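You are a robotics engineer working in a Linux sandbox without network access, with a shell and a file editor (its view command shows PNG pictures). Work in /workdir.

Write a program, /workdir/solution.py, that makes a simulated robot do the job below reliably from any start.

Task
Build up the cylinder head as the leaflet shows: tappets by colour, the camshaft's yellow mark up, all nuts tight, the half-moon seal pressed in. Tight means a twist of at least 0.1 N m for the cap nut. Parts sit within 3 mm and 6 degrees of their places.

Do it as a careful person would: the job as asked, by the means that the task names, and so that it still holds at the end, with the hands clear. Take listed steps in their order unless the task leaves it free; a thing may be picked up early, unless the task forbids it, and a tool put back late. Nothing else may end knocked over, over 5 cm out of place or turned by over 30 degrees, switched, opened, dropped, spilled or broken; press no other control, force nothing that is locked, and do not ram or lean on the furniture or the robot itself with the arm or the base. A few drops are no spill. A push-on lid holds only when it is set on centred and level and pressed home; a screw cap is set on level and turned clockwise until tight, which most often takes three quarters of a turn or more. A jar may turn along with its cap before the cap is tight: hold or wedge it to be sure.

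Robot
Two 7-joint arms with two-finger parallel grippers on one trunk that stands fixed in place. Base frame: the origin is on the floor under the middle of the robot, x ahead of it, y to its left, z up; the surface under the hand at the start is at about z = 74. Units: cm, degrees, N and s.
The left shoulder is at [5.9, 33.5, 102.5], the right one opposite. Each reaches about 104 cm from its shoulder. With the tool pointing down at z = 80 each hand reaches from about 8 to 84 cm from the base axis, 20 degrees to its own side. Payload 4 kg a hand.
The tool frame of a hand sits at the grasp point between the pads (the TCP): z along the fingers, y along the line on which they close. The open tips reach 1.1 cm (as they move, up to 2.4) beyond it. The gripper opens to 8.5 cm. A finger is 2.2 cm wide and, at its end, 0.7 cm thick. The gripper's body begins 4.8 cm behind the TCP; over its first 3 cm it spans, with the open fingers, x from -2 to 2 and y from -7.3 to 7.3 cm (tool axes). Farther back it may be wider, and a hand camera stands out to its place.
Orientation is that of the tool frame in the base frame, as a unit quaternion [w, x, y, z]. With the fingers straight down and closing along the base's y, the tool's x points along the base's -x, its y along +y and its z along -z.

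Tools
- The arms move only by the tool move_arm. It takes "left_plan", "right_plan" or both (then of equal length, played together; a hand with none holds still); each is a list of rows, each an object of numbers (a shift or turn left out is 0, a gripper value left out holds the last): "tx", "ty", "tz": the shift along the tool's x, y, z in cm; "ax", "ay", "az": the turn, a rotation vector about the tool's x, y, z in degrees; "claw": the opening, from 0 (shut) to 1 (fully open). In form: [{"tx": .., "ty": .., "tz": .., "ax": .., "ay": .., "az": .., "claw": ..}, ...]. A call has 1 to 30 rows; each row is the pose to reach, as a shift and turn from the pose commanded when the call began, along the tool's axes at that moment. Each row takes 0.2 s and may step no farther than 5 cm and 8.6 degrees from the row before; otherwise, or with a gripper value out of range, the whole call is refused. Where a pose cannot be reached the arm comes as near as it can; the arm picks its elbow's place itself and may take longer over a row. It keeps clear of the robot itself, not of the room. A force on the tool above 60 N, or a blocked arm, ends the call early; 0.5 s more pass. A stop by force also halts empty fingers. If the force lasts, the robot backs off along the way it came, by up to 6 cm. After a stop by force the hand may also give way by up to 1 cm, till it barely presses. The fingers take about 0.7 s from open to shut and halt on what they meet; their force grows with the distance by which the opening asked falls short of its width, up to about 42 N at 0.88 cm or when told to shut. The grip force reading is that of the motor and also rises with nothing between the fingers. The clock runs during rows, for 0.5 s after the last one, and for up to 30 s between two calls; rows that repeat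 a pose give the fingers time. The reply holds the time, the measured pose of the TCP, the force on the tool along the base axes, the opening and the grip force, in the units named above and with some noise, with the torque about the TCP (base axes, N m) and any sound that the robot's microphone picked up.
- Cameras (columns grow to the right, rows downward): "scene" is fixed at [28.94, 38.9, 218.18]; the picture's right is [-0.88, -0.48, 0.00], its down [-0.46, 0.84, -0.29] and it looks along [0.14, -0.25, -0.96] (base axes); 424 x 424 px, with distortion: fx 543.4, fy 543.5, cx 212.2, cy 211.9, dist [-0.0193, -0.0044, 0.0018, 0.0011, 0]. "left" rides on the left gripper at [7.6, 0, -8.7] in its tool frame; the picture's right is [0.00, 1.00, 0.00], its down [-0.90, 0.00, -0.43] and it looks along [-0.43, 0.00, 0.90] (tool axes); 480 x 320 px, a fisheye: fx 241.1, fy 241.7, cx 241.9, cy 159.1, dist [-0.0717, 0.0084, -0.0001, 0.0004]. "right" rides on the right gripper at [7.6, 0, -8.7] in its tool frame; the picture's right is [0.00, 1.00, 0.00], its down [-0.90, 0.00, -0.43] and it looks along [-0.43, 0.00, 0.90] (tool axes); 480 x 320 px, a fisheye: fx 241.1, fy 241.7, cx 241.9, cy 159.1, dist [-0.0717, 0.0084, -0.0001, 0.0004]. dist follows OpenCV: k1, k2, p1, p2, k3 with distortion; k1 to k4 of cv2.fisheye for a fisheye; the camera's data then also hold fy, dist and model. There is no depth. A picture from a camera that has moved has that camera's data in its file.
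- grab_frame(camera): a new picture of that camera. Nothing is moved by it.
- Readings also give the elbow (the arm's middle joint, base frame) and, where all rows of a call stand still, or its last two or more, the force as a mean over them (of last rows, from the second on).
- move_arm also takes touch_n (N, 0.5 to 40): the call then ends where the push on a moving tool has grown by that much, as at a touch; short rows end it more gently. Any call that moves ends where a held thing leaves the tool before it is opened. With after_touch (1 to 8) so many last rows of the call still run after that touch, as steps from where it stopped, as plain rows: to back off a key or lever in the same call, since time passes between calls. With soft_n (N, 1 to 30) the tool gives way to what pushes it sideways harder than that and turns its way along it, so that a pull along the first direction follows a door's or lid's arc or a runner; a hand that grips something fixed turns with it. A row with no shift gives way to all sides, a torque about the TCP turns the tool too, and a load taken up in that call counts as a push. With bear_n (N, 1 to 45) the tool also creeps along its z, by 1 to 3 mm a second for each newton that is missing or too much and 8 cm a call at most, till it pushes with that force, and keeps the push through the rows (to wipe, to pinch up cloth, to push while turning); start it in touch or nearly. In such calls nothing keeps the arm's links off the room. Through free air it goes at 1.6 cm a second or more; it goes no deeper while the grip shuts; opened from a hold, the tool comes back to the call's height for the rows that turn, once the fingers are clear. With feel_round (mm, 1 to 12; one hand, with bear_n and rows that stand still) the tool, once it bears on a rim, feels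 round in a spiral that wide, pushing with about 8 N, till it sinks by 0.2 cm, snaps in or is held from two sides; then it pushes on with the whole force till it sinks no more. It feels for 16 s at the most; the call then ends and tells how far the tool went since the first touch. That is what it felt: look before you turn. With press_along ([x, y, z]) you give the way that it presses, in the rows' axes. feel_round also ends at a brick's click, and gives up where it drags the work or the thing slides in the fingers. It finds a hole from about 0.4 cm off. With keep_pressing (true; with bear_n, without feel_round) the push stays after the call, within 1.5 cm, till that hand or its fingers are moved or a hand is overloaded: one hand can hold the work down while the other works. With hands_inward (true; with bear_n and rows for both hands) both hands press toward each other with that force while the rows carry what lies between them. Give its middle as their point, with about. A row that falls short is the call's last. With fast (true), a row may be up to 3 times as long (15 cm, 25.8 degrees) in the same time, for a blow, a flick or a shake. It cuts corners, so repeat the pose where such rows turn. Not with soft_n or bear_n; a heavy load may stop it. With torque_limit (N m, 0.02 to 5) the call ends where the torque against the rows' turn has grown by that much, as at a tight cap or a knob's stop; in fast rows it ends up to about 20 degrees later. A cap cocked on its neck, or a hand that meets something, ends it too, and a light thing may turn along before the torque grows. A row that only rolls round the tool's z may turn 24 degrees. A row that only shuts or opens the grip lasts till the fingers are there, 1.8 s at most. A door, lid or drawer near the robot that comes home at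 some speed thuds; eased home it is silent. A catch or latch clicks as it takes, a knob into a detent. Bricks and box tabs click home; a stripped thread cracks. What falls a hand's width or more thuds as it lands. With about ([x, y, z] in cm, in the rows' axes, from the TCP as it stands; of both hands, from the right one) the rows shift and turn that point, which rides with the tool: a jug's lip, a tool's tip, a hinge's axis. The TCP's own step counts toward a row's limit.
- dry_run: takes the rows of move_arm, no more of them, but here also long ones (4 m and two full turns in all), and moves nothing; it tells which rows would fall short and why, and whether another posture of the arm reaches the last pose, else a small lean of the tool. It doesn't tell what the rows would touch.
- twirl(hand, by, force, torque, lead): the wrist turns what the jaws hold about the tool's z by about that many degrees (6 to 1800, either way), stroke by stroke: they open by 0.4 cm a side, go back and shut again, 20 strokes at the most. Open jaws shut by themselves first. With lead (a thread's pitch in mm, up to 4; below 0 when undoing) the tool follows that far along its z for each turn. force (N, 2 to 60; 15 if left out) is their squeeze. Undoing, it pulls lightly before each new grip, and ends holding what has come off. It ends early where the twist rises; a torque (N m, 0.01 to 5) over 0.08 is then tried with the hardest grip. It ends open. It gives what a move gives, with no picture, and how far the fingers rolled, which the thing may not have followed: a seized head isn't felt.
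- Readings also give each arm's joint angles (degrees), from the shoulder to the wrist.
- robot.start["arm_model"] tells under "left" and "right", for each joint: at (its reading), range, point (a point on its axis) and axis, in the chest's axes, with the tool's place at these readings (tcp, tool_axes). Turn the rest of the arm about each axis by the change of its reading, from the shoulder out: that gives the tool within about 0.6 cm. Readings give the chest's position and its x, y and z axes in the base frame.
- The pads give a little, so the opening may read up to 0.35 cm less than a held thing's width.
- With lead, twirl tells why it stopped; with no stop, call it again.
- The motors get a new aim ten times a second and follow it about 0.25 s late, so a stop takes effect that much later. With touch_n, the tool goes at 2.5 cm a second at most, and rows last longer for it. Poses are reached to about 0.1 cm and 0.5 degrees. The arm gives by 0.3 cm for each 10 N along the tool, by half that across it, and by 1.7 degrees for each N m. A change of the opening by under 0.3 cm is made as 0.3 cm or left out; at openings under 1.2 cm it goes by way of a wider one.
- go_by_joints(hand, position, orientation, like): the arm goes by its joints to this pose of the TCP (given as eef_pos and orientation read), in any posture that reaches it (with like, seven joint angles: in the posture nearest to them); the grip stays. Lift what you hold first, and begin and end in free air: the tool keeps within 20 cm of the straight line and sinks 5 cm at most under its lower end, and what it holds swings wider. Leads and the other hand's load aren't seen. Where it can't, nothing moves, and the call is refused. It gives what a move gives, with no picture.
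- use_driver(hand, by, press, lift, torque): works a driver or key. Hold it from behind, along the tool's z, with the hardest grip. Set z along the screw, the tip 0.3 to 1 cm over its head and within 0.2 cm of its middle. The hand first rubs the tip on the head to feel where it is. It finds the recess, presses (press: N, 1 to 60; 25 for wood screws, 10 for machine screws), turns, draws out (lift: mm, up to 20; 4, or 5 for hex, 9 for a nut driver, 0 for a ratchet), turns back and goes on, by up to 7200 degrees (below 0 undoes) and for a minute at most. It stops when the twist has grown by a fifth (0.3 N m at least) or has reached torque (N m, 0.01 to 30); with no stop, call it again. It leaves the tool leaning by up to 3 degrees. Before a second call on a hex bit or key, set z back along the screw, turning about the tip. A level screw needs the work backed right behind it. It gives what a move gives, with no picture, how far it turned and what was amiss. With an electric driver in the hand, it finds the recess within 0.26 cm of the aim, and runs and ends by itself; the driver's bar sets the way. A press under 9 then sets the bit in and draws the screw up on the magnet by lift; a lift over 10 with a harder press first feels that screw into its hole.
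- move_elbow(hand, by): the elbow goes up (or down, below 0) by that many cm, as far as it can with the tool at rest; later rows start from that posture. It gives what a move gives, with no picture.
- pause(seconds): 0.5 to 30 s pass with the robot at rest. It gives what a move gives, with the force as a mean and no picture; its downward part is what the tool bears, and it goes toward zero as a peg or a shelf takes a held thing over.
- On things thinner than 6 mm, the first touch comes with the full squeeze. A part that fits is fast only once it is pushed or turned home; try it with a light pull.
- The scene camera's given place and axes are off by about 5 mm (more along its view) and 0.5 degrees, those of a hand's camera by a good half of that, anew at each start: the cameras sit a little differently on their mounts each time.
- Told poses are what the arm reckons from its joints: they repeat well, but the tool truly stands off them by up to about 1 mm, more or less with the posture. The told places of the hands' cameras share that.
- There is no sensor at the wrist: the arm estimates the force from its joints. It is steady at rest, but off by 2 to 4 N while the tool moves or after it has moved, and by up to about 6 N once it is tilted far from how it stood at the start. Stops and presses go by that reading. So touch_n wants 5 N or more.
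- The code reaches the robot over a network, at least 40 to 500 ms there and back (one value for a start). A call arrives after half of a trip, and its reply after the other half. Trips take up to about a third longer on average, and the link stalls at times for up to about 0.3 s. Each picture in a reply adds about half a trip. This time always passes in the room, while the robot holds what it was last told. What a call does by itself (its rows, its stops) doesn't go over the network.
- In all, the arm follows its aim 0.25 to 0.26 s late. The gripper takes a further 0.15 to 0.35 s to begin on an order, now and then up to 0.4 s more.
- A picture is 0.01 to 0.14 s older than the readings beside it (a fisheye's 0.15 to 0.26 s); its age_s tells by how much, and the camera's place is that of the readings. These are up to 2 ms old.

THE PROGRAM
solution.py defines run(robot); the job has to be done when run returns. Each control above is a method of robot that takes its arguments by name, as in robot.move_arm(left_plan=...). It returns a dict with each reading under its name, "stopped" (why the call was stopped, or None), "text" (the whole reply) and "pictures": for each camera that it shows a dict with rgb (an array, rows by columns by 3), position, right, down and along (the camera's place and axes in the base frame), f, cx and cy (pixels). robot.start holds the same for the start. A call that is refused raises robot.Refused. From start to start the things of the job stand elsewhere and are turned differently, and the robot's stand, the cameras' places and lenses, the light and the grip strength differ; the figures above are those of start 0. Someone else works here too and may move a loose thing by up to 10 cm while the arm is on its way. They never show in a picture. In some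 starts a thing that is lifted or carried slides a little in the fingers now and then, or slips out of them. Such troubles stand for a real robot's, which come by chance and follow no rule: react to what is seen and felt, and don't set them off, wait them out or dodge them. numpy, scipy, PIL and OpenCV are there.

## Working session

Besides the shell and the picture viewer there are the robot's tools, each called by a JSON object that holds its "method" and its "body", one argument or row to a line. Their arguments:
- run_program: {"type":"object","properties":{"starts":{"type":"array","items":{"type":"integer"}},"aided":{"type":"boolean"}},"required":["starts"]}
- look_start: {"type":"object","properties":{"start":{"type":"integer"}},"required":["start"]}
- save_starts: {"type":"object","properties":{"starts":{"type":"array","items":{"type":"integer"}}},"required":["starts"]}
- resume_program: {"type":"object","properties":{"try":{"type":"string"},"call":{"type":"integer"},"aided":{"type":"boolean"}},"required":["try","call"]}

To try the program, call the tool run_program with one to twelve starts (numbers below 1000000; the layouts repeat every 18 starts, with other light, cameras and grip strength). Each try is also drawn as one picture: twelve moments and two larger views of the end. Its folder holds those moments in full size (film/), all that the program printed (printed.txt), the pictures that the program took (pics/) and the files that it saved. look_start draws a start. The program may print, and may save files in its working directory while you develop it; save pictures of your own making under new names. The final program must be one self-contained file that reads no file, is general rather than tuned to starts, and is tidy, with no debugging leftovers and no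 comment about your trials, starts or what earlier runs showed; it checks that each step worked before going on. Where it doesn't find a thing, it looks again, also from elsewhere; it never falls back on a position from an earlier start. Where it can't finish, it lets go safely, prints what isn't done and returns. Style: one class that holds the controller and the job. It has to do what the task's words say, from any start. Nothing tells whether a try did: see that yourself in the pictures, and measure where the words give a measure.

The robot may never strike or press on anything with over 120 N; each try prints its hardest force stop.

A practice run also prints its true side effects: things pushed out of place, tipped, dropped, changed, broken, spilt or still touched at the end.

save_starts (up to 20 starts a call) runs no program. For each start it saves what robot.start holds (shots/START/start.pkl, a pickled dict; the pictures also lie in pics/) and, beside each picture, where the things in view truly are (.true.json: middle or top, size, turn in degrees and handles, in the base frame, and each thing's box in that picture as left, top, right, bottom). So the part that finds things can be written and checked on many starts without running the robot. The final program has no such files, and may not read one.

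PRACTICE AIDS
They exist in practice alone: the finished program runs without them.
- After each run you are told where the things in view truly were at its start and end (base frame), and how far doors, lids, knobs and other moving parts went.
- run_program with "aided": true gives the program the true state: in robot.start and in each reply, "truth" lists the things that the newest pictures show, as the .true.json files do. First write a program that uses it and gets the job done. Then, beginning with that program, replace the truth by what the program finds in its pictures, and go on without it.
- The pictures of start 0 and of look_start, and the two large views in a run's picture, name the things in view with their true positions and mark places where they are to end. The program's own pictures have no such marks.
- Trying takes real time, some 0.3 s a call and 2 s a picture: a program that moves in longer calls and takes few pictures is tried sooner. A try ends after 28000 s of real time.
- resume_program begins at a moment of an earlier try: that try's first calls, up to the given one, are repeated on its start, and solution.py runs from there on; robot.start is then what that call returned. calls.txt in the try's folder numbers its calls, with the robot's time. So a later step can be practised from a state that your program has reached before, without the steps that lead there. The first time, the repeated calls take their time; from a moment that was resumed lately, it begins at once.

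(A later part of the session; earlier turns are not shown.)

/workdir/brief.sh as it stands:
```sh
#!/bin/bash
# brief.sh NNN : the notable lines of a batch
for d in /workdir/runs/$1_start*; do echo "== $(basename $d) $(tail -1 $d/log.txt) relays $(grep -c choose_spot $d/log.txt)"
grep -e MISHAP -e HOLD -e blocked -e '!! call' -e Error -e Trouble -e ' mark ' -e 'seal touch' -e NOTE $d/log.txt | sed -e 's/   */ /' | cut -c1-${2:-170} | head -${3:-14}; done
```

```bash
cd /workdir; cat p3_robot.py
```

```text
class Mishap(Exception):
    """A try at a step went wrong; it may be made again."""


class Trouble(Exception):
    """A step cannot be done."""


class HeadBuilder:
    """Controls both arms and builds up the cylinder head."""

    def __init__(self, robot):
        self.robot = robot
        self.reading = robot.start
        chest = np.array(robot.start["chest position"], float)
        self.shoulder = {hand: chest + robot.start["arm_model"][hand]["point"][1] for hand in HANDS}
        self.mount = {hand: np.zeros(6) for hand in HANDS}
        self.balance = {hand: colour_balance(robot.start["pictures"][hand]) for hand in HANDS}
        self.parked = set()
        self.head, self.head_for = None, {}
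        self.bench, self.holders, self.leaflet = None, [], []
        self.loose, self.stuck, self.hints, self.held = [], [], [], None
        self.steps = leaflet_steps()

    # ------------------------------------------------------------ arms

    def pose(self, hand):
        w, x, y, z = self.reading[hand + "_orientation"]
        return np.array(self.reading[hand + "_eef_pos"], float), Rotation.from_quat([x, y, z, w]).as_matrix()

    def opening(self, hand):
        return self.reading[hand + "_opening"]

    def outward(self, hand, point):
        return bearing(point - self.shoulder[hand])

    def wrist(self, point, axes):
        return point - WRIST_TO_TCP * axes[:, 2]

    def wrist_roll(self, hand, point, axes):
        """The roll that the wrist needs for a pose: 0 with the camera outward, 180 at the joint's limit."""
        return wrap(heading_and_swing(axes)[0] - self.outward(hand, self.wrist(point, axes)))

    def present_roll(self, hand):
        joint = -SIDE[hand] * self.reading[hand + "_joint angles"][6]
        return joint + wrap(self.wrist_roll(hand, *self.pose(hand)) - joint)

    def reachable(self, hand, point, axes, spare=0.):
        """Whether the arm can take a pose with its elbow up, clear of the trunk and with every joint within its range."""
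        arm = self.wrist(point, axes) - self.shoulder[hand]
        length = np.linalg.norm(arm)
        if not ARM_REACH[0] + spare < length < ARM_REACH[1] - spare or SIDE[hand] * bearing(arm) < -62:
            return False
        bend = np.degrees(np.arccos((FOREARM ** 2 + length ** 2 - UPPER_ARM ** 2) / (2 * FOREARM * length)))
        slope = np.radians(np.degrees(np.arcsin(arm[2] / length)) - bend)
        forearm = np.cos(slope) * unit(bearing(arm)) + np.sin(slope) * UP
        wrist_bend = np.degrees(np.arccos(forearm @ axes[:, 2]))
        return wrist_bend < 110 and abs(self.wrist_roll(hand, point, axes)) < 165

    def within_reach(self, hand, point, axes):
        """The point, drawn toward the shoulder if the arm is too short for it."""
        arm = self.wrist(point, axes) - self.shoulder[hand]
        excess = np.hypot(arm[0], arm[1]) - np.sqrt(ARM_REACH[1] ** 2 - arm[2] ** 2)
        return point - max(excess, 0) * unit(bearing(arm))

    def play(self, hand, poses, opening=None, **options):
        """Runs through poses given in the base frame, in as few calls as may be. Tells if it was stopped."""
        while poses:
            start, axes = self.pose(hand)
            rows = []
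            for point, target in poses[:30]:
                swing = turn_of(axes.T @ target)
                if rows and np.linalg.norm(swing) > 160:
                    break
                row = dict(zip(("tx", "ty", "tz", "ax", "ay", "az"), np.r_[axes.T @ (point - start), swing].tolist()))
                if opening is not None:
                    row["claw"] = min(opening / FULL_OPENING, 1.)
                rows.append(row)
            self.reading = self.robot.move_arm(**{hand + "_plan": rows}, **options)
            self.notice_loss()
            if self.reading["stopped"]:
                return True
            poses = poses[len(rows):]
            if poses:
                poses = line(self.pose(hand), poses[0], 4.5)[:-1] + poses
        return False

    def notice_loss(self):
        """Notices from the fingers' opening that the held part has slipped out."""
        hold = self.held
        if hold and (self.opening(hold.hand) < hold.opening - .4 or "left the" in str(self.reading["stopped"])):
            self.lose(self.held_part())
            self.held = None
            raise Mishap(f"the {hold.part.kind} has slipped out of the fingers")

    def move(self, hand, point, axes=None, step=3., opening=None):
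        start = self.pose(hand)
        if self.play(hand, line(start, (point, start[1] if axes is None else axes), step), opening):
            raise Mishap(f"a move of the {hand} arm was stopped: {self.reading['stopped']}")

    def feel(self, hand, point, axes=None, step=.25, force=7.):
        """Moves till the tool touches something. Tells if it did."""
        start = self.pose(hand)
        return self.play(hand, line(start, (point, start[1] if axes is None else axes), step), touch_n=force)

    def draw_back(self, hand, distance):
        point, axes = self.pose(hand)
        self.move(hand, point - distance * axes[:, 2], step=2.)

    def set_jaws(self, hand, opening):
        self.play(hand, [self.pose(hand)], opening)

    def route(self, hand, point, axes, step, turn_step):
        """Up, across clear of the leaflet with the wrist turning the way that its joint allows, and down."""
        start, end = self.pose(hand), (point, axes)
        above_start, above_end = ((self.within_reach(hand, at_height(p, max(TRAVEL_Z, p[2])), a), a) for p, a in (start, end))
        swept = wrap(self.outward(hand, point) - self.outward(hand, start[0]))
        wanted = self.wrist_roll(hand, *end) - self.present_roll(hand) + swept
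        spin = wanted + wrap(heading_and_swing(axes)[0] - heading_and_swing(start[1])[0] - wanted)
        for bow in (0, 5, 10, 15, 20):
            across = line(above_start, above_end, step / (1 + bow / 10), turn_step, spin)
            bows = bow * np.sin(np.linspace(0, np.pi, len(across) + 1))[1:]
            across = [(self.within_reach(hand, p - b * unit(0), a), a) for (p, a), b in zip(across, bows)]
            gaps = clearance(carried(gripper_points(FULL_OPENING), [above_start] + across), self.leaflet)
            if len(across) < 4 or gaps.min() >= min(3, gaps[0] - .5, gaps[-1] - .5):
                break
        up = line(start, above_start, 4.) + [above_start] if above_start[0][2] > start[0][2] + .3 else []
        down = [above_end] + line(above_end, end, 4.) if above_end[0][2] > point[2] + .3 else []
        return up + across + down

    def go(self, hand, point, axes, opening=None):
        brisk = self.held is None
        poses = self.route(hand, point, axes, *((8., 16.) if brisk else (3.5, 7.)))
        if self.play(hand, poses, opening, fast=brisk):
            raise Mishap(f"the {hand} arm was stopped on its way: {self.reading['stopped']}")

    def travel(self, hand, point, axes, opening=None, tolerance=1.5):
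        """Takes a hand to a pose over the bench, with the other one out of its way."""
        self.park(HANDS[hand == "left"])
        if self.held is None and self.twisted(hand):
            self.park(hand)
        self.parked.discard(hand)
        self.go(hand, point, axes, opening)
        if abs(self.reading[hand + "_joint angles"][2]) > 45:
            self.reading = self.robot.move_elbow(hand=hand, by=20)
        if np.linalg.norm(self.pose(hand)[0] - point) > tolerance:
            raise Mishap(f"the {hand} arm fell short")

    def twisted(self, hand):
        """Whether the arm has drifted far from its plain posture with the elbow up."""
        joints = self.reading[hand + "_joint angles"]
        return abs(joints[0] + SIDE[hand] * self.outward(hand, self.wrist(*self.pose(hand)))) > 85 or abs(joints[4]) > 120

    def park(self, hand):
        if hand in self.parked and not self.twisted(hand):
            return
        point, axes = np.array([38., 62 * SIDE[hand], 103.]), tool_axes(-20 * SIDE[hand])
        self.go(hand, point, axes)
        if self.twisted(hand):
            x, y, z, w = Rotation.from_matrix(axes).as_quat()
            self.reading = self.robot.go_by_joints(hand=hand, position=point.tolist(), orientation=[w, x, y, z],
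                                                   like=[-42, 17, 0, 91, 0, 72, 62])
        self.parked.add(hand)

    # ------------------------------------------------------------ looking

    def look(self, hand):
        self.reading = self.robot.pause(seconds=.6)
        self.notice_loss()
        picture = self.robot.grab_frame(camera=hand)["pictures"][hand]
        return make_view(picture, self.mount[hand], self.balance[hand])

    def viewpoint(self, hand, target, distance, heading, tilt):
        """A pose that aims the camera at a target, as near to this tilt and distance as the arm takes with ease."""
        best, least = None, np.inf
        obstacles = [b for b in self.solids() if b.point[2] > FLOOR_Z] if self.bench else []
        lowest = TABLE_Z + HOVER if self.bench else TRAVEL_Z - 2
        for slant, further, pull in product(range(-10, 56, 5), (0, 5, 10), (0, 5, 10, 20, -5, -10, -20)):
            cost = abs(slant - tilt) + 2 * further + 4 * abs(pull)
            axes = tool_axes(heading, slant)
            sight = axes @ turn([0, -CAMERA_TILT, 0]) @ UP
            point = target - (distance + further) * sight - axes @ CAMERA_IN_TOOL - pull * unit(self.outward(hand, target))
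            arm = self.wrist(point, axes) - self.shoulder[hand]
            if cost < least and point[2] > lowest and np.hypot(arm[0], arm[1]) > 27 + .4 * arm[2] and self.reachable(hand, point, axes, 1.):
                if clearance(carried(gripper_points(FULL_OPENING), [(point, axes)]), obstacles)[0] > 3:
                    best, least = (point, axes), cost
        return best

    def look_at(self, hand, target, distance, heading=None, tilt=CAMERA_TILT):
        """A view of a target, in a list that is empty if the arm can't get one."""
        pose = self.viewpoint(hand, target, distance, self.outward(hand, target) if heading is None else heading, tilt)
        if pose is None:
            return []
        self.travel(hand, *pose, FULL_OPENING, np.inf)
        return [self.look(hand)]

    def look_round(self, target, distance):
        """Slanting views of a place from all sides."""
        views = []
        for hand in sorted(HANDS, key=lambda hand: -SIDE[hand] * target[1]):
            for roll, tilt in ((135, -10), (70, -10), (0, -10), (0, 55), (-70, -10), (-135, -10)) if len(views) < 4 else ():
                views += self.look_at(hand, target, distance, self.outward(hand, target) + roll, tilt)
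        return views

    def locate_head(self):
        views = [make_view(self.robot.start["pictures"][hand], balance=self.balance[hand]) for hand in HANDS]
        for hand, x, y in (("right", 55, -5), ("left", 55, 10), ("right", 45, -15), ("left", 65, 0), ("left", 45, 15), (None, 0, 0)):
            self.head = find_head(views)
            if self.head:
                return
            views += self.look_at(hand, np.array([x, y, TABLE_Z]), 44) if hand else []
        raise Trouble("the head was not found")

    def overview(self, hand):
        """Views from high up of the hand's half of the bench."""
        side, views = SIDE[hand], []
        for u, v in ((6, -15), (4, 11), (23, 10), (42, 17), (45, -6), (25, -12)):
            target = on_head(self.head, u * side, v, TABLE_Z)
            views += self.look_at(hand, target, 42, self.outward(hand, target) + 15 * side)
        return views

    def calibrate(self, hand, views):
        """Learns how the hand's camera sits, and where this arm finds the head, from views of the dots."""
        side = SIDE[hand]
        stations = ((2, 25, 130, 0), (1, 25, 60, 0), (0, 27, 0, 25), (2, 25, -50, 0), (3, 25, -125, 0),
                    (0, 30, 90, 15), (0, 30, -90, 15), (5, 32, 20, 10), (-4, 28, 30, 20))
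        sightings = [(view, see_dots(view, self.head)) for view in views]
        for count, (u, distance, roll, tilt) in enumerate(stations, 1):
            target = on_head(self.head, u * side, DOT_V, FLOOR_Z)
            for view in self.look_at(hand, target, distance, self.outward(hand, target) + roll * side, tilt):
                sightings.append((view, see_dots(view, self.head)))
            if count >= 5 and sum(len(dots) >= 2 for _, dots in sightings[len(views):]) >= 5:
                mount, head, error = fit_mount(sightings, self.head)
                if error < .6:
                    self.mount[hand], self.head_for[hand], self.head = mount, head, head
                    return [remounted(view, mount) for view, _ in sightings]
        raise Trouble(f"the {hand} camera could not be calibrated")

    def survey(self):
        """Finds the head, what stands around it and the loose parts."""
        self.locate_head()
        views = [view for hand in ("right", "left") for view in self.calibrate(hand, self.overview(hand))]
        self.bench = map_bench(views)
        self.holders, self.leaflet = wooden_holders(self.bench), leaflet(self.bench, self.head)
        self.list_parts(views, GRIPS)

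    # ------------------------------------------------------------ keeping track of the parts

    def list_parts(self, views, kinds):
        """Lists the parts that stand on the bench. What only one view shows is kept as a hint."""
        plans = [plan_view(view, at_height(view.place, TABLE_Z + 2.2), 38, 7) for view in views]
        for kind in sorted(kinds, key=lambda kind: kind != "camshaft"):
            sights = [(view, seen) for view, plan in zip(views, plans) for seen in spot(view, plan, kind)]
            found = [thing for thing in match_sights(sights, TABLE_Z - 1, TABLE_Z + 6.5) if self.lies_free(thing.point)]
            if kind == "camshaft":
                shafts = [shaft_from_mark(views, thing.point) for thing in sorted(found, key=lambda thing: -thing.point[2])[:3]]
                self.loose += sorted((shaft for shaft in shafts if shaft.score > .2), key=lambda shaft: shaft.score)[-1:]
            else:
                self.loose += [part for part in (self.standing(kind, thing) for thing in found) if part]
                unexplained = [seen for _, seen in sights if clearance(seen.point[None], self.solids()) > 2.5]
                self.hints += [new_part(kind, seen.point, seen.yaw) for seen in unexplained[:3]]

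    def lies_free(self, point):
        """Whether a thing seen here is neither a picture on the leaflet nor a gleam on the head or the camshaft."""
        shaft = [b for part in self.listed("camshaft") for b in part_boxes(part)]
        return clearance(point[None], self.leaflet + head_boxes(self.head)[:1]) > 0 and clearance(point[None], shaft) > 1

    def standing(self, kind, thing):
        """A part that stands where a thing was seen, on the bench or in its holder; None if it is too high for that."""
        top = TABLE_Z + SIZE[kind][2]
        if clearance(at_height(thing.point, TABLE_Z)[None], self.holders) < -1.3:
            top += HOLDER_LIFT.get(kind, 0)
        if thing.point[2] < top + 1:
            return new_part(kind, at_height(thing.point, top), thing.yaw)

    def listed(self, kind):
        return [part for part in self.loose if part.kind == kind]

    def forget(self, part):
        self.loose = [other for other in self.loose if other is not part]

    def lose(self, part):
        """Takes a part off the list, to be looked for where it was last."""
        self.forget(part)
        self.hints.insert(0, part)

    def seats(self, done):
        return [seat for step in self.steps for seat in step if seat.done == done]

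    def part_at(self, seat):
        return new_part(seat.kind, on_head(self.head, seat.u, seat.v, seat.z), self.head.yaw + 90 * (seat.kind == "camshaft"))

    def solids(self, but=None):
        """The head, the leaflet and the known parts, loose or fitted."""
        parts = [part for part in self.loose + self.stuck if part is not but] + [self.part_at(seat) for seat in self.seats(done=True)]
        return head_boxes(self.head) + self.leaflet + [b for part in parts for b in part_boxes(part)]

    def grounds(self, place, radius):
        """Points around a place on which a part may rest: on the bench, on the holders and in the head."""
        steps = np.arange(-radius, radius, .4)
        flat = at_height(place, 0) + [(x, y, 0) for x in steps for y in steps if np.hypot(x, y) < radius]
        in_head, on_wood = clearance(flat[:, None], head_boxes(self.head)[:1]) < 0, clearance(flat[:, None], self.holders) < .5
        levels = [(~in_head, TABLE_Z)] + [(on_wood, TABLE_Z + rise) for rise in (.8, 1.7, 2.6)]
        levels += [(in_head, FLOOR_Z + rise) for rise in (0, 1.1, 2.4, 3.5, 4.4)]
        return np.vstack([flat[where] + z * UP for where, z in levels])

    def make_out(self, views, kind, place, radius):
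        """What looks most like an unlisted part of this kind around a place or at its seats, in any attitude, or None."""
        rise, solids, grounds = (SIZE[kind][1] + SIZE[kind][2]) / 4, self.solids(), self.grounds(place, radius)
        step = next(step for step in self.steps if any(seat.kind == kind for seat in step))
        at_seats = np.array([on_head(self.head, seat.u, seat.v, z - rise) for seat in step if not seat.done
                             for z in np.linspace(seat.z, seat.entry, 4)])
        places = grounds + rise * UP
        places = np.vstack([places[clearance(places[:, None], solids) > .5 * rise], at_seats])
        screens = [b for b in head_boxes(self.head) + self.leaflet if b.half.max() > 5]
        visible = np.array([in_picture(view, places, 12, True) & (np.linalg.norm(places - view.place, axis=1) < 36)
                            & (clearance(np.linspace(places + rise * UP, view.place, 32, axis=1)[:, 1:20], screens) > .1)
                            for view in views], bool).reshape(len(views), len(places))
        enough = visible.sum(0) >= 2

        def plausible(fit):
            middle = middle_of(fit)
            borne = np.linalg.norm(grounds - middle + extent(fit)[2] / 2 * UP, axis=1).min() < .8
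            return borne and clearance(middle[None], solids) > .5 * rise or np.linalg.norm(at_seats - middle, axis=1).min() < .6

        fits = list(filter(plausible, fit_wire_frame(views, kind, places[enough], visible[:, enough])))
        note("made out", place, len(views), [f for k, f in enumerate(fits) if all(flat_distance(middle_of(f), middle_of(g)) > 1 or angle_between(part_axes(f), part_axes(g)) > 60 for g in fits[:k])][:SHOW])
        return fits[0] if fits and fits[0].score > FAINT else None

    def search(self, kind):
        """Looks for a missing part where the hints lead and then all over the bench, till it shows plainly."""
        hints = [hint for hint in self.hints if hint.kind == kind]
        grid = [on_head(self.head, u, v, 0) for u in range(-50, 51, 20) for v in (-16, 3, 22)]
        grid.sort(key=lambda place: flat_distance(place, hints[0].point if hints else self.head.origin))
        best = None
        for place in [hint.point for hint in hints] + grid:
            part = self.examine(kind, place, 14)
            if part and flat_distance(part.point, place) > 5:
                part = self.examine(kind, part.point, 4)
            if part and (best is None or part.score > best.score):
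                best = part
            if best and best.score > PLAIN:
                break
        if best:
            best.failed = next((hint.failed for hint in hints if flat_distance(hint.point, best.point) < 1), [])
            self.hints = [hint for hint in self.hints if hint.kind != kind or flat_distance(hint.point, best.point) > 14]
            self.loose.append(best)

    def search_shaft(self, seat):
        """Looks for the camshaft's mark from above, then from all sides where it was last, then in the saddles."""
        views = self.overview("right") + self.overview("left")
        self.list_parts(views, ["camshaft"])
        for hint in [hint for hint in self.hints if hint.kind == "camshaft"][:1]:
            if not self.listed("camshaft"):
                self.list_parts(views + self.look_round(at_height(hint.point + SHAFT_MARK * unit(hint.yaw), REST_Z), 30), ["camshaft"])
        if not self.listed("camshaft"):
            self.loose += filter(None, [self.shaft_in_saddles(self.fitting_hands(seat)[0], seat)])

    def shaft_in_saddles(self, hand, seat):
        """The camshaft as it lies in the head, with a roll of 180 if its mark doesn't show; None if it isn't there."""
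        head, views = self.head_for[hand], []
        shaft = changed(new_part("camshaft", on_head(head, seat.u, seat.v, seat.z), head.yaw + 90), examined=True)
        for turned in (0, 40, -40):
            target = shaft.point + 11 * unit(shaft.yaw)
            views += self.look_at(hand, target, 24, self.outward(hand, target) + turned)
            mark = fit_mark(views, shaft) if views else None
            note("mark", mark, views and fit_shaft(views, shaft, .3).score)
            if mark:
                return changed(shaft, point=shaft.point + mark.shift * unit(shaft.yaw), roll=mark.roll)
        return changed(shaft, roll=180.) if views and fit_shaft(views, shaft, .3).score > .12 else None

    def examine(self, kind, place, radius):
        over_head = clearance(at_height(place, 0)[None], head_boxes(self.head)[:1]) < 0
        return self.make_out(self.look_round(at_height(place, (FLOOR_Z if over_head else TABLE_Z) + 1), 22), kind, place, radius)

    def find_again(self, view, part):
        """Brings a standing part's place up to date from a view from above."""
        sights = [seen for seen in spot(view, plan_view(view, part.point, 6, 10), part.kind) if flat_distance(seen.point, part.point) < 1.5]
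        below_top = .6 * UP * (part.kind == "nut")
        for seen in sights:
            exact = measure(view, changed(part, point=slide_to_height(view, seen.point, (part.point - below_top)[2]) + below_top, yaw=seen.yaw))
            if exact:
                part.point, part.yaw = exact.point, exact.yaw
                return
        self.lose(part)
        raise Mishap(f"the {part.kind} is no longer where it was seen")

    def examine_shaft(self, hand, shaft):
        """Measures the loose camshaft's pose and the roll of its mark."""
        heading = self.head.yaw + wrap(shaft.yaw + 90 - self.head.yaw, 180)
        along = shaft_axes(shaft)[0]
        views = self.look_at(hand, shaft.point + 11 * along, 26, heading) + self.look_at(hand, shaft.point - 2 * along, 27, heading)
        fit, mark = shaft, None
        for reach in (1.5, .5) if views else ():
            fit = fit_shaft(views, fit, reach)
            mark = fit_mark(views, fit)
            if mark:
                fit.point = fit.point + mark.shift * shaft_axes(fit)[0]
        if mark is None or fit.score < .25:
            self.lose(shaft)
            raise Mishap("the camshaft is no longer where it was seen")
        shaft.point, shaft.yaw, shaft.roll = fit.point, fit.yaw, float(np.clip(mark.roll, -12, 12))

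    # ------------------------------------------------------------ planning

    def obstacles(self, part):
        """All that the gripper must keep off when it takes this part."""
        raised = part.kind == "camshaft" or middle_of(part)[2] - extent(part)[2] / 2 > TABLE_Z + .5
        holders = [b for b in self.holders if clearance(at_height(part.point, TABLE_Z)[None], [b]) > (.5 if raised else -1.3)]
        if part.kind == "seal" and stands_upright(part) and len(holders) < len(self.holders):
            holders.append(box(part.point - .1 * UP, part.yaw, 5.5, .4))
        return self.solids(but=part) + holders

    def rate_grips(self, hands, part, ways, obstacles):
        """The grips that the hands can reach and see into, each with its room to spare and a score."""
        near = [b for b in obstacles if clearance(part.point[None], [b]) < 28 and b.point[2] > part.point[2] - 4]
        tall = [b for b in near if b.point[2] > part.point[2] + 2]
        ends = [part.point + side * (STUD_V if part.kind == "cap" else 0) * unit(part.yaw) for side in (-1, 1)]
        rated = []
        for gap in {grip.gap for grip in ways}:
            alike, body = [(grip, grip_pose(part, grip)) for grip in ways if grip.gap == gap], gripper_points(gap)
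            for points in (body[:12], body[12:60], np.concatenate([body - back * UP for back in (0, HOVER / 2, HOVER)])):
                placed = carried(points, [pose for _, pose in alike]).reshape(-1, len(points), 3)
                rooms = np.where(placed[..., 2].min(1) > TABLE_Z + .05, clearance(placed, near), 0)
                alike, rooms = [way for way, room in zip(alike, rooms) if room > .1], rooms[rooms > .1]
            cameras = carried(CAMERA_IN_TOOL[None] - 2 * UP, [pose for _, pose in alike]).reshape(-1, 3)
            sights = clearance(np.concatenate([np.linspace(end, cameras, 12, axis=1)[:, 2:] for end in ends], axis=1), tall)
            for hand, ((grip, (point, axes)), room, sight) in product(hands, zip(alike, rooms, sights)):
                if (sight > .7 or part.examined) and all(self.reachable(hand, point - back * axes[:, 2], axes, .5) for back in (0, HOVER)):
                    roll = abs(self.wrist_roll(hand, point, axes))
                    score = min(room, 1.2) - grip.cost - roll / 600 - .3 * (roll > 145) - .2 * (sight < .7)
                    score -= sum(max(1 - angle_between(axes, tried) / 45, 0) for tried in part.failed)
                    rated.append(Record(hand=hand, part=part, grip=grip, room=room, score=score))
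        return rated

    def fitting_hands(self, seat):
        return [hand for hand in HANDS if self.reachable(hand, on_head(self.head, seat.u, seat.v, 93.), tool_axes(0), .8)]

    def choose_grasp(self, seat, parts):
        """The best grasp that leads straight to the seat, or else the best with which to bring a part to a better place."""
        heavy = seat.kind == "camshaft"
        for manner in ("direct", "indirect") if heavy else ("direct", "indirect", "cramped"):
            direct, options = manner == "direct", []
            for part in parts:
                ways = [grip for grip in grips(part) if not direct or grip.fitting and stands_upright(part) and len(part.failed) < 2]
                ways += cramped_grips(part) if manner == "cramped" and part.examined else []
                options += self.rate_grips(self.fitting_hands(seat) if direct or heavy else HANDS, part, ways, self.obstacles(part))
            options = [option for option in options if manner == "cramped" or option.room > .3 and len(option.part.failed) < 3]
            if options:
                best = max(options, key=lambda option: option.score + .1 * SIDE[option.hand] * np.sign(option.part.point[1]))
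                return changed(best, direct=direct or heavy)
        if parts[0].examined:
            self.forget(parts[0])
            self.stuck.append(parts[0])
            raise Trouble(f"the {seat.name} can't be gripped where it lies")
        self.lose(parts[0])
        raise Mishap(f"no grip was found for the {seat.name}")

    def choose_spot(self, hold, takers, avoid=()):
        """A pose in which to set the held part down on bare mat, from which one of the takers can go on with it."""
        bench, kind, roll = self.bench, hold.part.kind, hold.grip.release
        bare = cv2.distanceTransform(bench.mat.astype(np.uint8), cv2.DIST_L2, 5) / bench.scale
        spots = bench.points[::4, ::4][bare[::4, ::4] > 3]
        spots = spots[head_coordinates(self.head, spots)[1] > -20]
        obstacles = self.solids() + self.holders
        room = clearance(spots[:, None], obstacles + [box(point, 0, 2, 2) for point in avoid])
        worth = np.minimum(room, 4 + SIZE[kind][0] / 2) - np.linalg.norm(spots - self.pose(hold.hand)[0], axis=1) / 40
        heading = heading_and_swing(turn([roll, 0, 0]) @ hold.grip.axes)[0]
        onward = [grip for grip in grips(new_part(kind, None, 0., roll)) if grip.fitting or not grip.square]
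        for place in spots[np.argsort(-worth)]:
            near = [hand for hand in takers if self.reachable(hand, at_height(place, 88), tool_axes(self.outward(hand, place)), 1.5)]
            for wrist in (0, 45, -45, 90, -90, 135, -135) if near else ():
                part = resting(kind, place, self.outward(hold.hand, place) + wrist - heading, roll)
                settled = part if is_fallen(part) else resting(kind, place, part.yaw)
                if any(option.room > 1 for option in self.rate_grips([hold.hand], part, [hold.grip], obstacles)) and \
                        any(option.room > 1 for option in self.rate_grips(near, settled, onward, obstacles)):
                    return part
        raise Trouble("there is no free spot on the bench")
```

```bash
cd /workdir; cat p4_work.py dev.py
```

```text
    # ------------------------------------------------------------ picking up and setting down

    def approach(self, seat):
        """Brings a hand over a part for this seat, looks at the part and settles on a grasp."""
        parts = self.listed(seat.kind)
        grasp = self.choose_grasp(seat, [part for part in parts if part.examined] or parts)
        hand, part = grasp.hand, grasp.part
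        if part.kind == "camshaft" and not part.examined:
            self.examine_shaft(hand, part)
        elif not part.examined:
            self.travel(hand, *grip_pose(part, grasp.grip, HOVER), FULL_OPENING)
            self.find_again(self.look(hand), part)
        grasp = self.choose_grasp(seat, [part])
        point, axes = grip_pose(part, grasp.grip, HOVER)
        here, present = self.pose(grasp.hand)
        if np.linalg.norm(point - here) > 1 or angle_between(axes, present) > 8:
            self.travel(grasp.hand, point, axes, FULL_OPENING)
        return grasp

    def refine(self, view, part):
        """Takes an upright part's exact place from a view from just above it. Tells if it is there."""
        if part.kind == "camshaft":
            seen = fit_shaft([view], part, .6)
            seen = changed(seen, yaw=part.yaw) if seen.score > .15 and not part.examined else None
        else:
            seen = measure(view, part) if stands_upright(part) else None
        if seen is None or flat_distance(seen.point, part.point) > (.4 if part.examined else .8):
            return False
        part.point = seen.point
        if part.kind not in TAPPETS:
            part.yaw += wrap(seen.yaw - part.yaw, 60 if part.kind == "nut" else 180)
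        return True

    def close_on(self, hand, part, grip):
        """Lowers the fingers round a part and shuts them. On the camshaft they are moved along till they miss the cams."""
        heavy = part.kind == "camshaft"
        self.move(hand, *grip_pose(part, grip, 4.5 if heavy else 2.8), step=2., opening=grip.gap)
        if not self.refine(self.look(hand), part) and not part.examined:
            raise Mishap(f"the {part.kind} is not under the fingers")
        for shift in (0, -.2, .4, -.6) if heavy else (0,):
            part.point = part.point + shift * unit(part.yaw)
            self.move(hand, *grip_pose(part, grip, 3.5 if heavy else 1.8))
            point, axes = grip_pose(part, grip)
            if self.feel(hand, point, axes, .4, 8.) and np.linalg.norm(self.pose(hand)[0] - point) > .25:
                note("NOTE met", self.pose(hand)[0] - point)
                break
            self.set_jaws(hand, grip.width - .5 if part.kind == "seal" else 0.)
            view = self.look(hand)
            if grip.least < self.opening(hand) < grip.width + .15:
                return view
            note("NOTE opening", self.opening(hand), grip.width)
            self.set_jaws(hand, grip.gap + .5 * heavy)
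        part.failed.append(axes)
        raise Mishap(f"the {part.kind} was not gripped squarely")

    def pick(self, grasp):
        hand, part, grip = grasp.hand, grasp.part, grasp.grip
        try:
            view = self.close_on(hand, part, grip)
        except Mishap:
            self.lose(part)
            raise
        point, axes = self.pose(hand)
        offset = axes.T @ (part.point - point)
        offset[1] = -grip.axes[:, 1] @ grip.point
        self.forget(part)
        self.held = Record(hand=hand, part=part, grip=grip, offset=offset, opening=self.opening(hand))
        seen = self.see_held(view) if grasp.direct else None
        if seen and flat_distance(seen.point, part.point) < .4:
            self.held.offset = axes.T @ (seen.point - point)

    def held_part(self):
        """The held part as it should stand now."""
        point, axes = self.pose(self.held.hand)
        return changed(self.held.part, point=point + axes @ self.held.offset, yaw=bearing(axes @ self.held.grip.axes[0]))

    def see_held(self, view):
        part = self.held_part()
        if part.kind == "camshaft":
            return part
        seen = measure_held_nut(view, part) if part.kind == "nut" else measure(view, part)
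        if seen and part.kind == "seal":
            closing = self.pose(self.held.hand)[1][:, 1]
            return changed(seen, point=seen.point - (seen.point - part.point) @ closing * closing)
        return seen

    def check_hold(self, view):
        """Makes sure that the part still sits in the hand as it was gripped."""
        hold = self.held
        seen = self.see_held(view)
        point, axes = self.pose(hold.hand)
        slide = axes.T @ (seen.point - point) - hold.offset if seen else None
        note("hold" if seen and np.linalg.norm(slide) < .15 else "HOLD", slide, self.opening(hold.hand) - hold.opening)
        if seen and np.linalg.norm(slide) > .22:
            raise Mishap(f"the {hold.part.kind} has slid in the fingers")
        if seen:
            hold.offset = hold.offset + .7 * slide

    def let_go(self, margin=.7):
        hold, self.held = self.held, None
        self.set_jaws(hold.hand, min(hold.grip.width + margin, FULL_OPENING))

    def set_down(self, takers):
        """Stands the held part on a free spot of the bench; the camshaft goes back where it lay."""
        hold, taken = self.held, []
        for _ in range(3):
            part = hold.part if hold.part.kind == "camshaft" else self.choose_spot(hold, takers, taken)
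            point, axes = grip_pose(part, hold.grip)
            self.travel(hold.hand, *grip_pose(part, hold.grip, HOVER))
            self.move(hold.hand, *grip_pose(part, hold.grip, 5.), step=2.)
            self.feel(hold.hand, point + .6 * UP, axes, .5) or self.feel(hold.hand, point - .6 * UP, axes, .2, 6.)
            if self.pose(hold.hand)[0][2] < point[2] + 1.:
                break
            taken.append(part.point)
            self.draw_back(hold.hand, 5.)
        if part.kind != "camshaft":
            stands = changed(self.held_part(), roll=part.roll, pitch=0.)
            part = resting(part.kind, at_height(middle_of(stands), TABLE_Z), stands.yaw, part.roll if is_fallen(part) else 0.)
        if stands_upright(hold.part) and hold.grip.square:
            self.loose.append(part)
        else:
            self.lose(part)
        self.let_go(JAW_MARGIN + .6)
        self.draw_back(hold.hand, HOVER)

    def sits_in(self, part, seat):
        return stands_upright(part) and flat_distance(part.point, self.part_at(seat).point) < .4 and part.point[2] < seat.rest + .3

    def bring(self, seat):
        """Ends with a hand holding a part in this seat. The part may have to be righted or passed to the other hand first."""
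        for _ in range(7):
            wanted = sum(other.kind == seat.kind and not other.trouble for other in self.seats(done=False))
            if seat.kind == "camshaft" and not self.listed("camshaft"):
                self.search_shaft(seat)
            elif len(self.listed(seat.kind)) < wanted:
                self.search(seat.kind)
            if not self.listed(seat.kind):
                raise Trouble("the part was not found")
            grasp = self.approach(seat)
            self.pick(grasp)
            if grasp.direct and seat.kind != "camshaft" and self.sits_in(grasp.part, seat):
                return
            self.move(grasp.hand, *grip_pose(grasp.part, grasp.grip, HOVER), step=1.5)
            if grasp.direct:
                return self.insert(seat)
            self.set_down(self.fitting_hands(seat))
        raise Mishap(f"the {seat.name} could not be brought")

    # ------------------------------------------------------------ fitting

    def seat_place(self, hand, seat, view=None):
        """Where this arm finds a seat, corrected by the nearest dots in a view."""
        head = self.head_for[hand]
        place = on_head(head, seat.u, seat.v, seat.z)
        dots, total, weights = dot_places(head), np.zeros(3), .05
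        for number, pixel in see_dots(view, head) if view else ():
            miss = slide_to_height(view, view.place + rays(view, pixel), FLOOR_Z) - dots[number]
            if np.linalg.norm(miss) < .4:
                weight = 1 / (1 + (flat_distance(dots[number], place) / 6) ** 2)
                total, weights = total + weight * miss, weights + weight
        note("dots", total / weights, weights)
        return place + total / weights

    def fitting_axes(self, seat):
        """The tool's axes that bring the held part into line with its seat."""
        hold, yaw = self.held, self.head_for[self.held.hand].yaw
        outward = self.outward(hold.hand, on_head(self.head, seat.u, seat.v, 0))
        if seat.kind == "nut":
            return tool_axes(outward)
        heading = yaw + 90 if seat.kind in TAPPETS else yaw + (90 if seat.kind == "camshaft" else 0) + bearing(hold.grip.axes[:, 0])
        return tool_axes(outward + wrap(heading - outward, 360 if seat.kind == "camshaft" else 180))

    def insert(self, seat):
        """Lowers the held part into or onto its seat till it touches there."""
        hold = self.held
        hand, axes, heavy = hold.hand, self.fitting_axes(seat), seat.kind == "camshaft"
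        over_studs = STUD_Z + 1.2 + (FLANGE_RADIUS if heavy else SIZE[seat.kind][2])

        def tool_at(z):
            return at_height(place, z) - axes @ hold.offset

        def aim():
            view = self.look(hand)
            self.check_hold(view)
            return self.seat_place(hand, seat, view)

        def is_down():
            note("in", self.held_part().point - at_height(place, seat.rest), self.reading[hand + "_force"])
            return self.held_part().point[2] < seat.rest + (.45 if heavy else .25)

        place = self.seat_place(hand, seat)
        self.travel(hand, tool_at(over_studs), axes)
        place = aim()
        self.move(hand, tool_at(over_studs - .4), axes)
        for _ in range(3):
            if not self.feel(hand, tool_at(seat.entry + .4), axes, .5):
                place = aim()
                self.move(hand, tool_at(seat.entry + .25), axes)
                self.feel(hand, tool_at(seat.rest - .35), axes, .2)
                if is_down():
                    return self.move(hand, tool_at(seat.rest), axes) if heavy else None
                self.play(hand, [self.pose(hand)] * 2, bear_n=8, feel_round=3)
                note("blocked, felt round")
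                if is_down():
                    return
            note("blocked", self.held_part().point - place, self.reading[hand + "_force"])
            self.draw_back(hand, 1.)
        raise Mishap(f"the {seat.name} did not go into its place")

    def tighten(self, hand, seat):
        """Runs the held nut down its stud till the twist has risen to each of the marks. A nut that binds at once is eased back."""
        lowest = self.pose(hand)[0][2] - (self.held_part().point[2] - seat.z)
        self.held, stops, eased = None, 0, False
        if TWIRL < 500:
            self.reading = self.robot.twirl(hand=hand, by=TWIRL, force=25, torque=.15, lead=1.25); return
        for _ in range(9):
            to_go = self.pose(hand)[0][2] - lowest
            self.reading = self.robot.twirl(hand=hand, by=180 if stops else 900, force=25, torque=NUT_TORQUES[stops],
                                            lead=NUT_PITCH if to_go > 0 else .1)
            note("twirl", self.reading["stopped"], self.pose(hand)[0][2] - lowest, self.reading["fingers rolled"], self.opening(hand))
            stops = stops + 1 if "torque asked" in str(self.reading["stopped"]) else 0
            if stops and not eased and self.pose(hand)[0][2] > lowest + .45:
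                self.reading = self.robot.twirl(hand=hand, by=-120, force=25)
                stops, eased = 0, True
            if stops == len(NUT_TORQUES):
                return
        self.lose(self.part_at(seat))
        raise Mishap(f"{seat.name} did not become tight")

    def press_seal(self, hand, seat):
        """Presses on the seal with the shut fingers, harder each time, till it snaps home or lies flush."""
        axes = self.pose(hand)[1]
        home = self.seat_place(hand, seat) + tip_reach(0) * UP
        self.move(hand, home + 2.5 * UP, axes, opening=0.)
        self.set_jaws(hand, 0.)
        for force in (25, 35, 45, 45):
            self.move(hand, home + 1.2 * UP, axes)
            self.feel(hand, home - .2 * UP, axes, .2, 6.)
            note("seal touch", self.pose(hand)[0] - home)
            self.play(hand, [self.pose(hand)] * 8, bear_n=force)
            note("seal", force, self.pose(hand)[0] - home, self.reading[hand + "_force"], self.reading.get("heard"))
            flush = self.pose(hand)[0][2] < home[2] + .1
            if flush and "snap" in str(self.reading.get("heard")):
                break
        self.draw_back(hand, 3.)
        self.set_jaws(hand, 5.)
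        if not flush:
            self.lose(self.part_at(seat))
            raise Mishap("the seal did not go home")

    def true_up_shaft(self, hand, seat):
        """Lifts the camshaft and turns it, a little at a time, till it lies in its saddles with the mark up."""
        for _ in range(14):
            shaft = self.shaft_in_saddles(hand, seat)
            if shaft is None:
                break
            if abs(shaft.roll) <= 3 and abs(head_coordinates(self.head_for[hand], shaft.point)[0] - seat.u) < .25:
                return
            self.loose.append(changed(shaft, roll=float(np.clip(shaft.roll, -20, 20))))
            self.bring(seat)
            hand = self.held.hand
            self.let_go()
            self.draw_back(hand, 3.)
        raise Mishap("the camshaft does not lie as it should")

    def check_seated(self, hand, seat):
        """Makes sure by eye that a small part is in its seat, from all sides if one view leaves a doubt."""
        part = changed(self.part_at(seat), point=self.seat_place(hand, seat))
        plainness = how_plain(self.look(hand), part)
        note("seated" if plainness > FAINT else "NOTE seated", seat.kind, plainness)
        if plainness < FAINT:
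            seen = self.examine(seat.kind, part.point, 3)
            if seen is None or not self.sits_in(seen, seat):
                self.lose(part)
                raise Mishap(f"the {seat.name} is not in its place")

    def fit(self, seat):
        self.bring(seat)
        hand = self.held.hand
        if seat.kind == "nut":
            self.tighten(hand, seat)
            return self.draw_back(hand, 3.)
        self.let_go()
        self.draw_back(hand, 3.)
        if seat.kind == "camshaft":
            return self.true_up_shaft(hand, seat)
        if seat.kind == "seal":
            self.press_seal(hand, seat)
        self.check_seated(hand, seat)

    # ------------------------------------------------------------ the job

    def recover(self):
        """Brings the hands into a safe state after a mishap: clear of the work and empty."""
        for hand in set(HANDS) - self.parked:
            if self.held is None:
                self.set_jaws(hand, min(self.opening(hand) + .5, FULL_OPENING))
            if self.pose(hand)[0][2] < 88:
                self.draw_back(hand, HOVER)
        if self.held:
            self.set_down(HANDS)

    def persist(self, action, tries):
        """Does something, and after a mishap anew. Returns why it failed in the end, or None."""
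        for attempt in range(tries):
            try:
                if attempt:
                    self.recover()
                return action()
            except (Mishap, self.robot.Refused) as mishap:
                note("MISHAP", mishap)
                reason = str(mishap)
            except Trouble as trouble:
                note("MISHAP TROUBLE", trouble)
                return str(trouble)
        return reason

    def assemble(self):
        """Takes the leaflet's steps in order, and none before the one ahead of it is complete."""
        for step in self.steps:
            for seat in sorted(step, key=lambda seat: len(self.fitting_hands(seat))):
                seat.trouble = self.persist(lambda: self.fit(seat), 8)
                seat.done = not seat.trouble
                if seat.trouble:
                    self.persist(self.recover, 2)
            if GATE and not all(seat.done for seat in step):
                return

    def build(self):
        try:
            trouble = self.persist(self.survey, 2)
            if trouble:
                print(f"The job could not be begun: {trouble}.")
            else:
                self.assemble()
        finally:
            if self.seats(done=False):
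                self.persist(self.recover, 2)
            for hand in HANDS:
                self.persist(lambda: self.park(hand), 2)
            for seat in self.seats(done=False):
                print(f"Not done: {seat.name} ({seat.trouble or 'not begun'}).")


# ======== dev only
import pickle, time, os, functools, traceback
LOG = None; SHOW = 3; GATE = False; BUDGET = 2100
def log(*a): print(*a, file=LOG, flush=True)
def note(*a): log('      #%d' % len(PX.log), *[fmt(x) for x in a])
class Proxy:
    def __init__(s, robot, tape=None, upto=None):
        s.r = robot; s.log = []; s.tape = tape; s.upto = upto; s.t0 = time.time()
        s.start = tape[0] if tape else robot.start
        s.log.append(dict(s.start)); s.Refused = getattr(robot, 'Refused', RuntimeError); s.t = 0
    def __getattr__(s, name):
        def call(**kw):
            n = len(s.log)
            if s.tape and n <= s.upto:
                if n >= len(s.tape): raise EOFError('tape end')
                nm, k, out = s.tape[n]
                if nm != name: raise EOFError('tape diverged at %d: %s vs %s' % (n, nm, name))
            else:
                if time.time() - s.t0 > BUDGET + 1500 * (TWIRL > 500): raise TimeoutError('budget')
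                out = getattr(s.r, name)(**kw)
                out = {k: ({c: dict(p) for c, p in v.items()} if k == 'pictures' else v) for k, v in out.items()}
            s.log.append((name, kw, out)); s.t = out.get('t', s.t)
            st = out.get('stopped') or ''
            if (st and 'as much as was asked' not in st) or out.get('heard'): log('   !! call', n, name, st[:200], '| heard', out.get('heard'))
            extra = [l for l in out.get('text', '').split('\n') if l and not l.startswith(('left', 'right', 'chest', 't:', 'stopped', 'heard'))]
            if extra and name not in ('grab_frame', 'move_elbow'): log('   .. call', n, name, [e[:200] for e in extra])
            return out
        return call
    def dump(s):
        for k in range(0, len(s.log), 150): pickle.dump(s.log[k:k + 150], open('tape%02d.pkl' % (k // 150), 'wb'))
def load_tape(run):
    import glob
    return [x for f in sorted(glob.glob(f'/workdir/runs/{run}/tape*.pkl')) for x in pickle.load(open(f, 'rb'))]
def fmt(x):
    if isinstance(x, np.ndarray): return str(np.round(x.astype(float), 2).tolist()).replace(', ', ',') if x.size <= 6 else 'arr'
    if isinstance(x, (float, np.floating)): return round(float(x), 2)
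    if isinstance(x, Record):
        d = vars(x)
        if 'rgb' in d: return 'view'
        if 'entry' in d: return x.name
        if 'release' in d: return 'grip(%d,w%.1f,c%.2f)%s' % (bearing(x.axes[:, 0]), x.width, x.cost, '>%d'%x.release if x.release else '')
        return '{' + ' '.join('%s' % fmt(v) if k in ('kind', 'point', 'hand', 'part', 'grip') else '%s=%s' % (k, fmt(v)) for k, v in d.items() if k not in ('points', 'axes', 'failed', 'examined') and not (k in ('pitch', 'roll') and 'kind' in d and v == 0)) + '}'
    if isinstance(x, (list, tuple)): return '[' + ','.join(str(fmt(v)) for v in x) + ']' if len(x) <= 7 else 'list%d' % len(x)
    return x
PX = None
def traced(f, name, skip, args=True):
    @functools.wraps(f)
    def g(*a, **k):
        n = len(PX.log)
        try: r = f(*a, **k)
        except Exception as e:
            log('[%d-%d t%d] %s %s RAISED %r' % (n, len(PX.log) - 1, PX.t, name, fmt(a[skip:]), e)); raise
        log(('[%d-%d t%d] %s %s -> %s' % (n, len(PX.log) - 1, PX.t, name, fmt(a[skip:]) if args else '', fmt(r)))[:330]); return r
    return g
def trace(methods, funcs=''):
    for m in methods.split(): setattr(HeadBuilder, m, traced(getattr(HeadBuilder, m), m, 1))
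    for m in funcs.split(): globals()[m] = traced(globals()[m], m, 9)
def dev_run(robot, tape=None, upto=None, main=None):
    global PX, LOG
    LOG = open('log.txt', 'w')
    PX = Proxy(robot, tape, upto)
    trace('approach pick choose_spot fit examine_shaft', 'fit_mount')
    old = HeadBuilder.list_parts
    def lp(s, v, k):
        old(s, v, k); log('parts', ' '.join(fmt(p) for p in s.loose)); log('hints', ' '.join(fmt(p) for p in s.hints))
    HeadBuilder.list_parts = lp
    j = HeadBuilder(PX)
    try: (main or HeadBuilder.build)(j)
    except Exception: log(traceback.format_exc()); print(traceback.format_exc()[-400:])
    finally:
        PX.dump(); log('real', time.time() - PX.t0, 'sim', PX.t)
```

```bash
cd /workdir; ./brief.sh 017 150 8
```

```text
== 017_start11 real 1267.6955723762512 sim 1060.4 relays 5
 #339 mark {roll=0.0 shift=0.1 score=0.31} 0.15
 #389 MISHAP no grip was found for the bearing cap 3
 #607 HOLD None 0.0
 #611 HOLD None 0.0
 !! call 637 move_arm stopped in row 2 (right hand): it sank and bears again, or is held from two sides; the commanded pose is now the measured one | 
 #638 blocked, felt round
 #644 seal touch [0.03,-0.06,0.08]
 !! call 644 move_arm  | heard snap
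== 017_start12 real 1584.0117003917694 sim 1344.3 relays 3
 #234 MISHAP no grip was found for the camshaft
 #274 MISHAP no grip was found for the camshaft
 #327 NOTE met [0.16,-0.05,0.99]
 #327 MISHAP the camshaft was not gripped squarely
 #366 MISHAP no grip was found for the camshaft
 #405 MISHAP no grip was found for the camshaft
 #445 MISHAP no grip was found for the camshaft
 #484 MISHAP no grip was found for the camshaft
== 017_start14 real 1358.2759282588959 sim 1093.9 relays 7
 #329 mark {roll=0.5 shift=0.08 score=0.34} 0.29
 #408 NOTE met [-0.18,0.01,0.8]
 #408 MISHAP the cap was not gripped squarely
 #591 MISHAP no grip was found for the nut 6
 !! call 711 move_arm stopped in row 2 (right hand): it sank and bears again, or is held from two sides; the commanded pose is now the measured one | 
 #712 blocked, felt round
 #718 seal touch [0.03,0.06,0.13]
 !! call 718 move_arm  | heard snap
== 017_start15 real 2100.0862560272217 sim 2083.4 relays 1
 #260 mark {roll=0.5 shift=-0.02 score=0.3} 0.5
 #305 NOTE seated cap 0.16
 #325 MISHAP the bearing cap 3 is not in its place
 #770 NOTE seated cap 0.17
 #791 MISHAP the bearing cap 3 is not in its place
[792-1122 t2083] fit [bearing cap 3] RAISED TimeoutError('budget')
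 if time.time() - s.t0 > BUDGET + 1500 * (TWIRL > 500): raise TimeoutError('budget')
TimeoutError: budget
== 017_start16 real 1412.4591171741486 sim 1176.1 relays 6
 #283 mark {roll=1.0 shift=0.0 score=0.31} 0.53
 !! call 399 move_arm stopped in row 2 (right hand): it sank and bears again, or is held from two sides; the commanded pose is now the measured one | 
 #400 blocked, felt round
 #531 HOLD None 0.0
 #539 MISHAP no grip was found for the nut 6
 #670 seal touch [0.01,0.02,0.76]
 #673 seal touch [0.02,0.02,0.73]
 !! call 674 move_arm stopped in row 1 (right hand): the force on the tool passed its limit at 123 N (the readings are from after the stop); the comma
== 017_start17 real 2101.9724900722504 sim 2156.0 relays 3
 #110 HOLD [0.16,0.0,-0.0] 0.0
 #136 MISHAP the blue has slipped out of the fingers
 #964 MISHAP the red is not under the fingers
 !! call 1023 move_arm stopped in row 2 (left hand): it sank and bears again, or is held from two sides; the commanded pose is now the measured one | 
 #1024 blocked, felt round
[1028-1192 t2156] fit [blue tappet in bore 6] RAISED TimeoutError('budget')
 if time.time() - s.t0 > BUDGET + 1500 * (TWIRL > 500): raise TimeoutError('budget')
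TimeoutError: budget
== 017_start5 real 2102.924405813217 sim 1889.9 relays 9
 !! call 167 move_arm stopped in row 5 (left hand): the held thing left the tool; the commanded pose is now the measured one | heard thud
 #168 MISHAP the blue has slipped out of the fingers
 #328 mark {roll=-0.5 shift=0.05 score=0.29} 0.42
 #431 HOLD [0.23,0.02,-0.0] 0.0
 #431 MISHAP the cap has slid in the fingers
 #463 NOTE seated cap 0.16
 !! call 568 move_arm stopped in row 3 (right hand): the held thing left the tool; the commanded pose is now the measured one | heard thud
 #569 MISHAP the nut has slipped out of the fingers
== 017_start6 real 1482.452199459076 sim 1233.9 relays 3
 #95 HOLD [0.2,0.02,-0.0] 0.0
 #102 blocked, felt round
 #102 blocked [-0.05,0.2,0.32] [2.0,-1.9,5.4]
 !! call 108 move_arm stopped in row 2 (right hand): it sank and bears again, or is held from two sides; the commanded pose is now the measured one | 
 #109 blocked, felt round
 #109 blocked [-0.01,0.26,0.3] [-0.9,0.5,0.6]
 !! call 115 move_arm stopped in row 2 (right hand): it sank and bears again, or is held from two sides; the commanded pose is now the measured one | 
 #116 blocked, felt round
== 017_start7 real 981.1257607936859 sim 788.7 relays 2
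 #259 mark {roll=0.0 shift=0.1 score=0.26} 0.45
 !! call 539 move_arm stopped in row 2 (right hand): it sank and bears again, or is held from two sides; the commanded pose is now the measured one | 
 #540 blocked, felt round
 #546 seal touch [0.02,0.04,0.18]
 !! call 546 move_arm  | heard snap
== 017_start9 real 1235.9612357616425 sim 1004.5 relays 5
 #136 HOLD [0.21,0.02,0.0] -0.03
 #208 HOLD None 0.0
 #212 HOLD None 0.0
 !! call 214 move_arm stopped in row 2 (left hand): it sank and bears again, or is held from two sides; the commanded pose is now the measured one | h
 #215 blocked, felt round
 #303 mark {roll=-1.0 shift=0.05 score=0.3} 0.16
 #510 HOLD None 0.0
 #552 HOLD [-0.24,0.0,-0.0] 0.0
```

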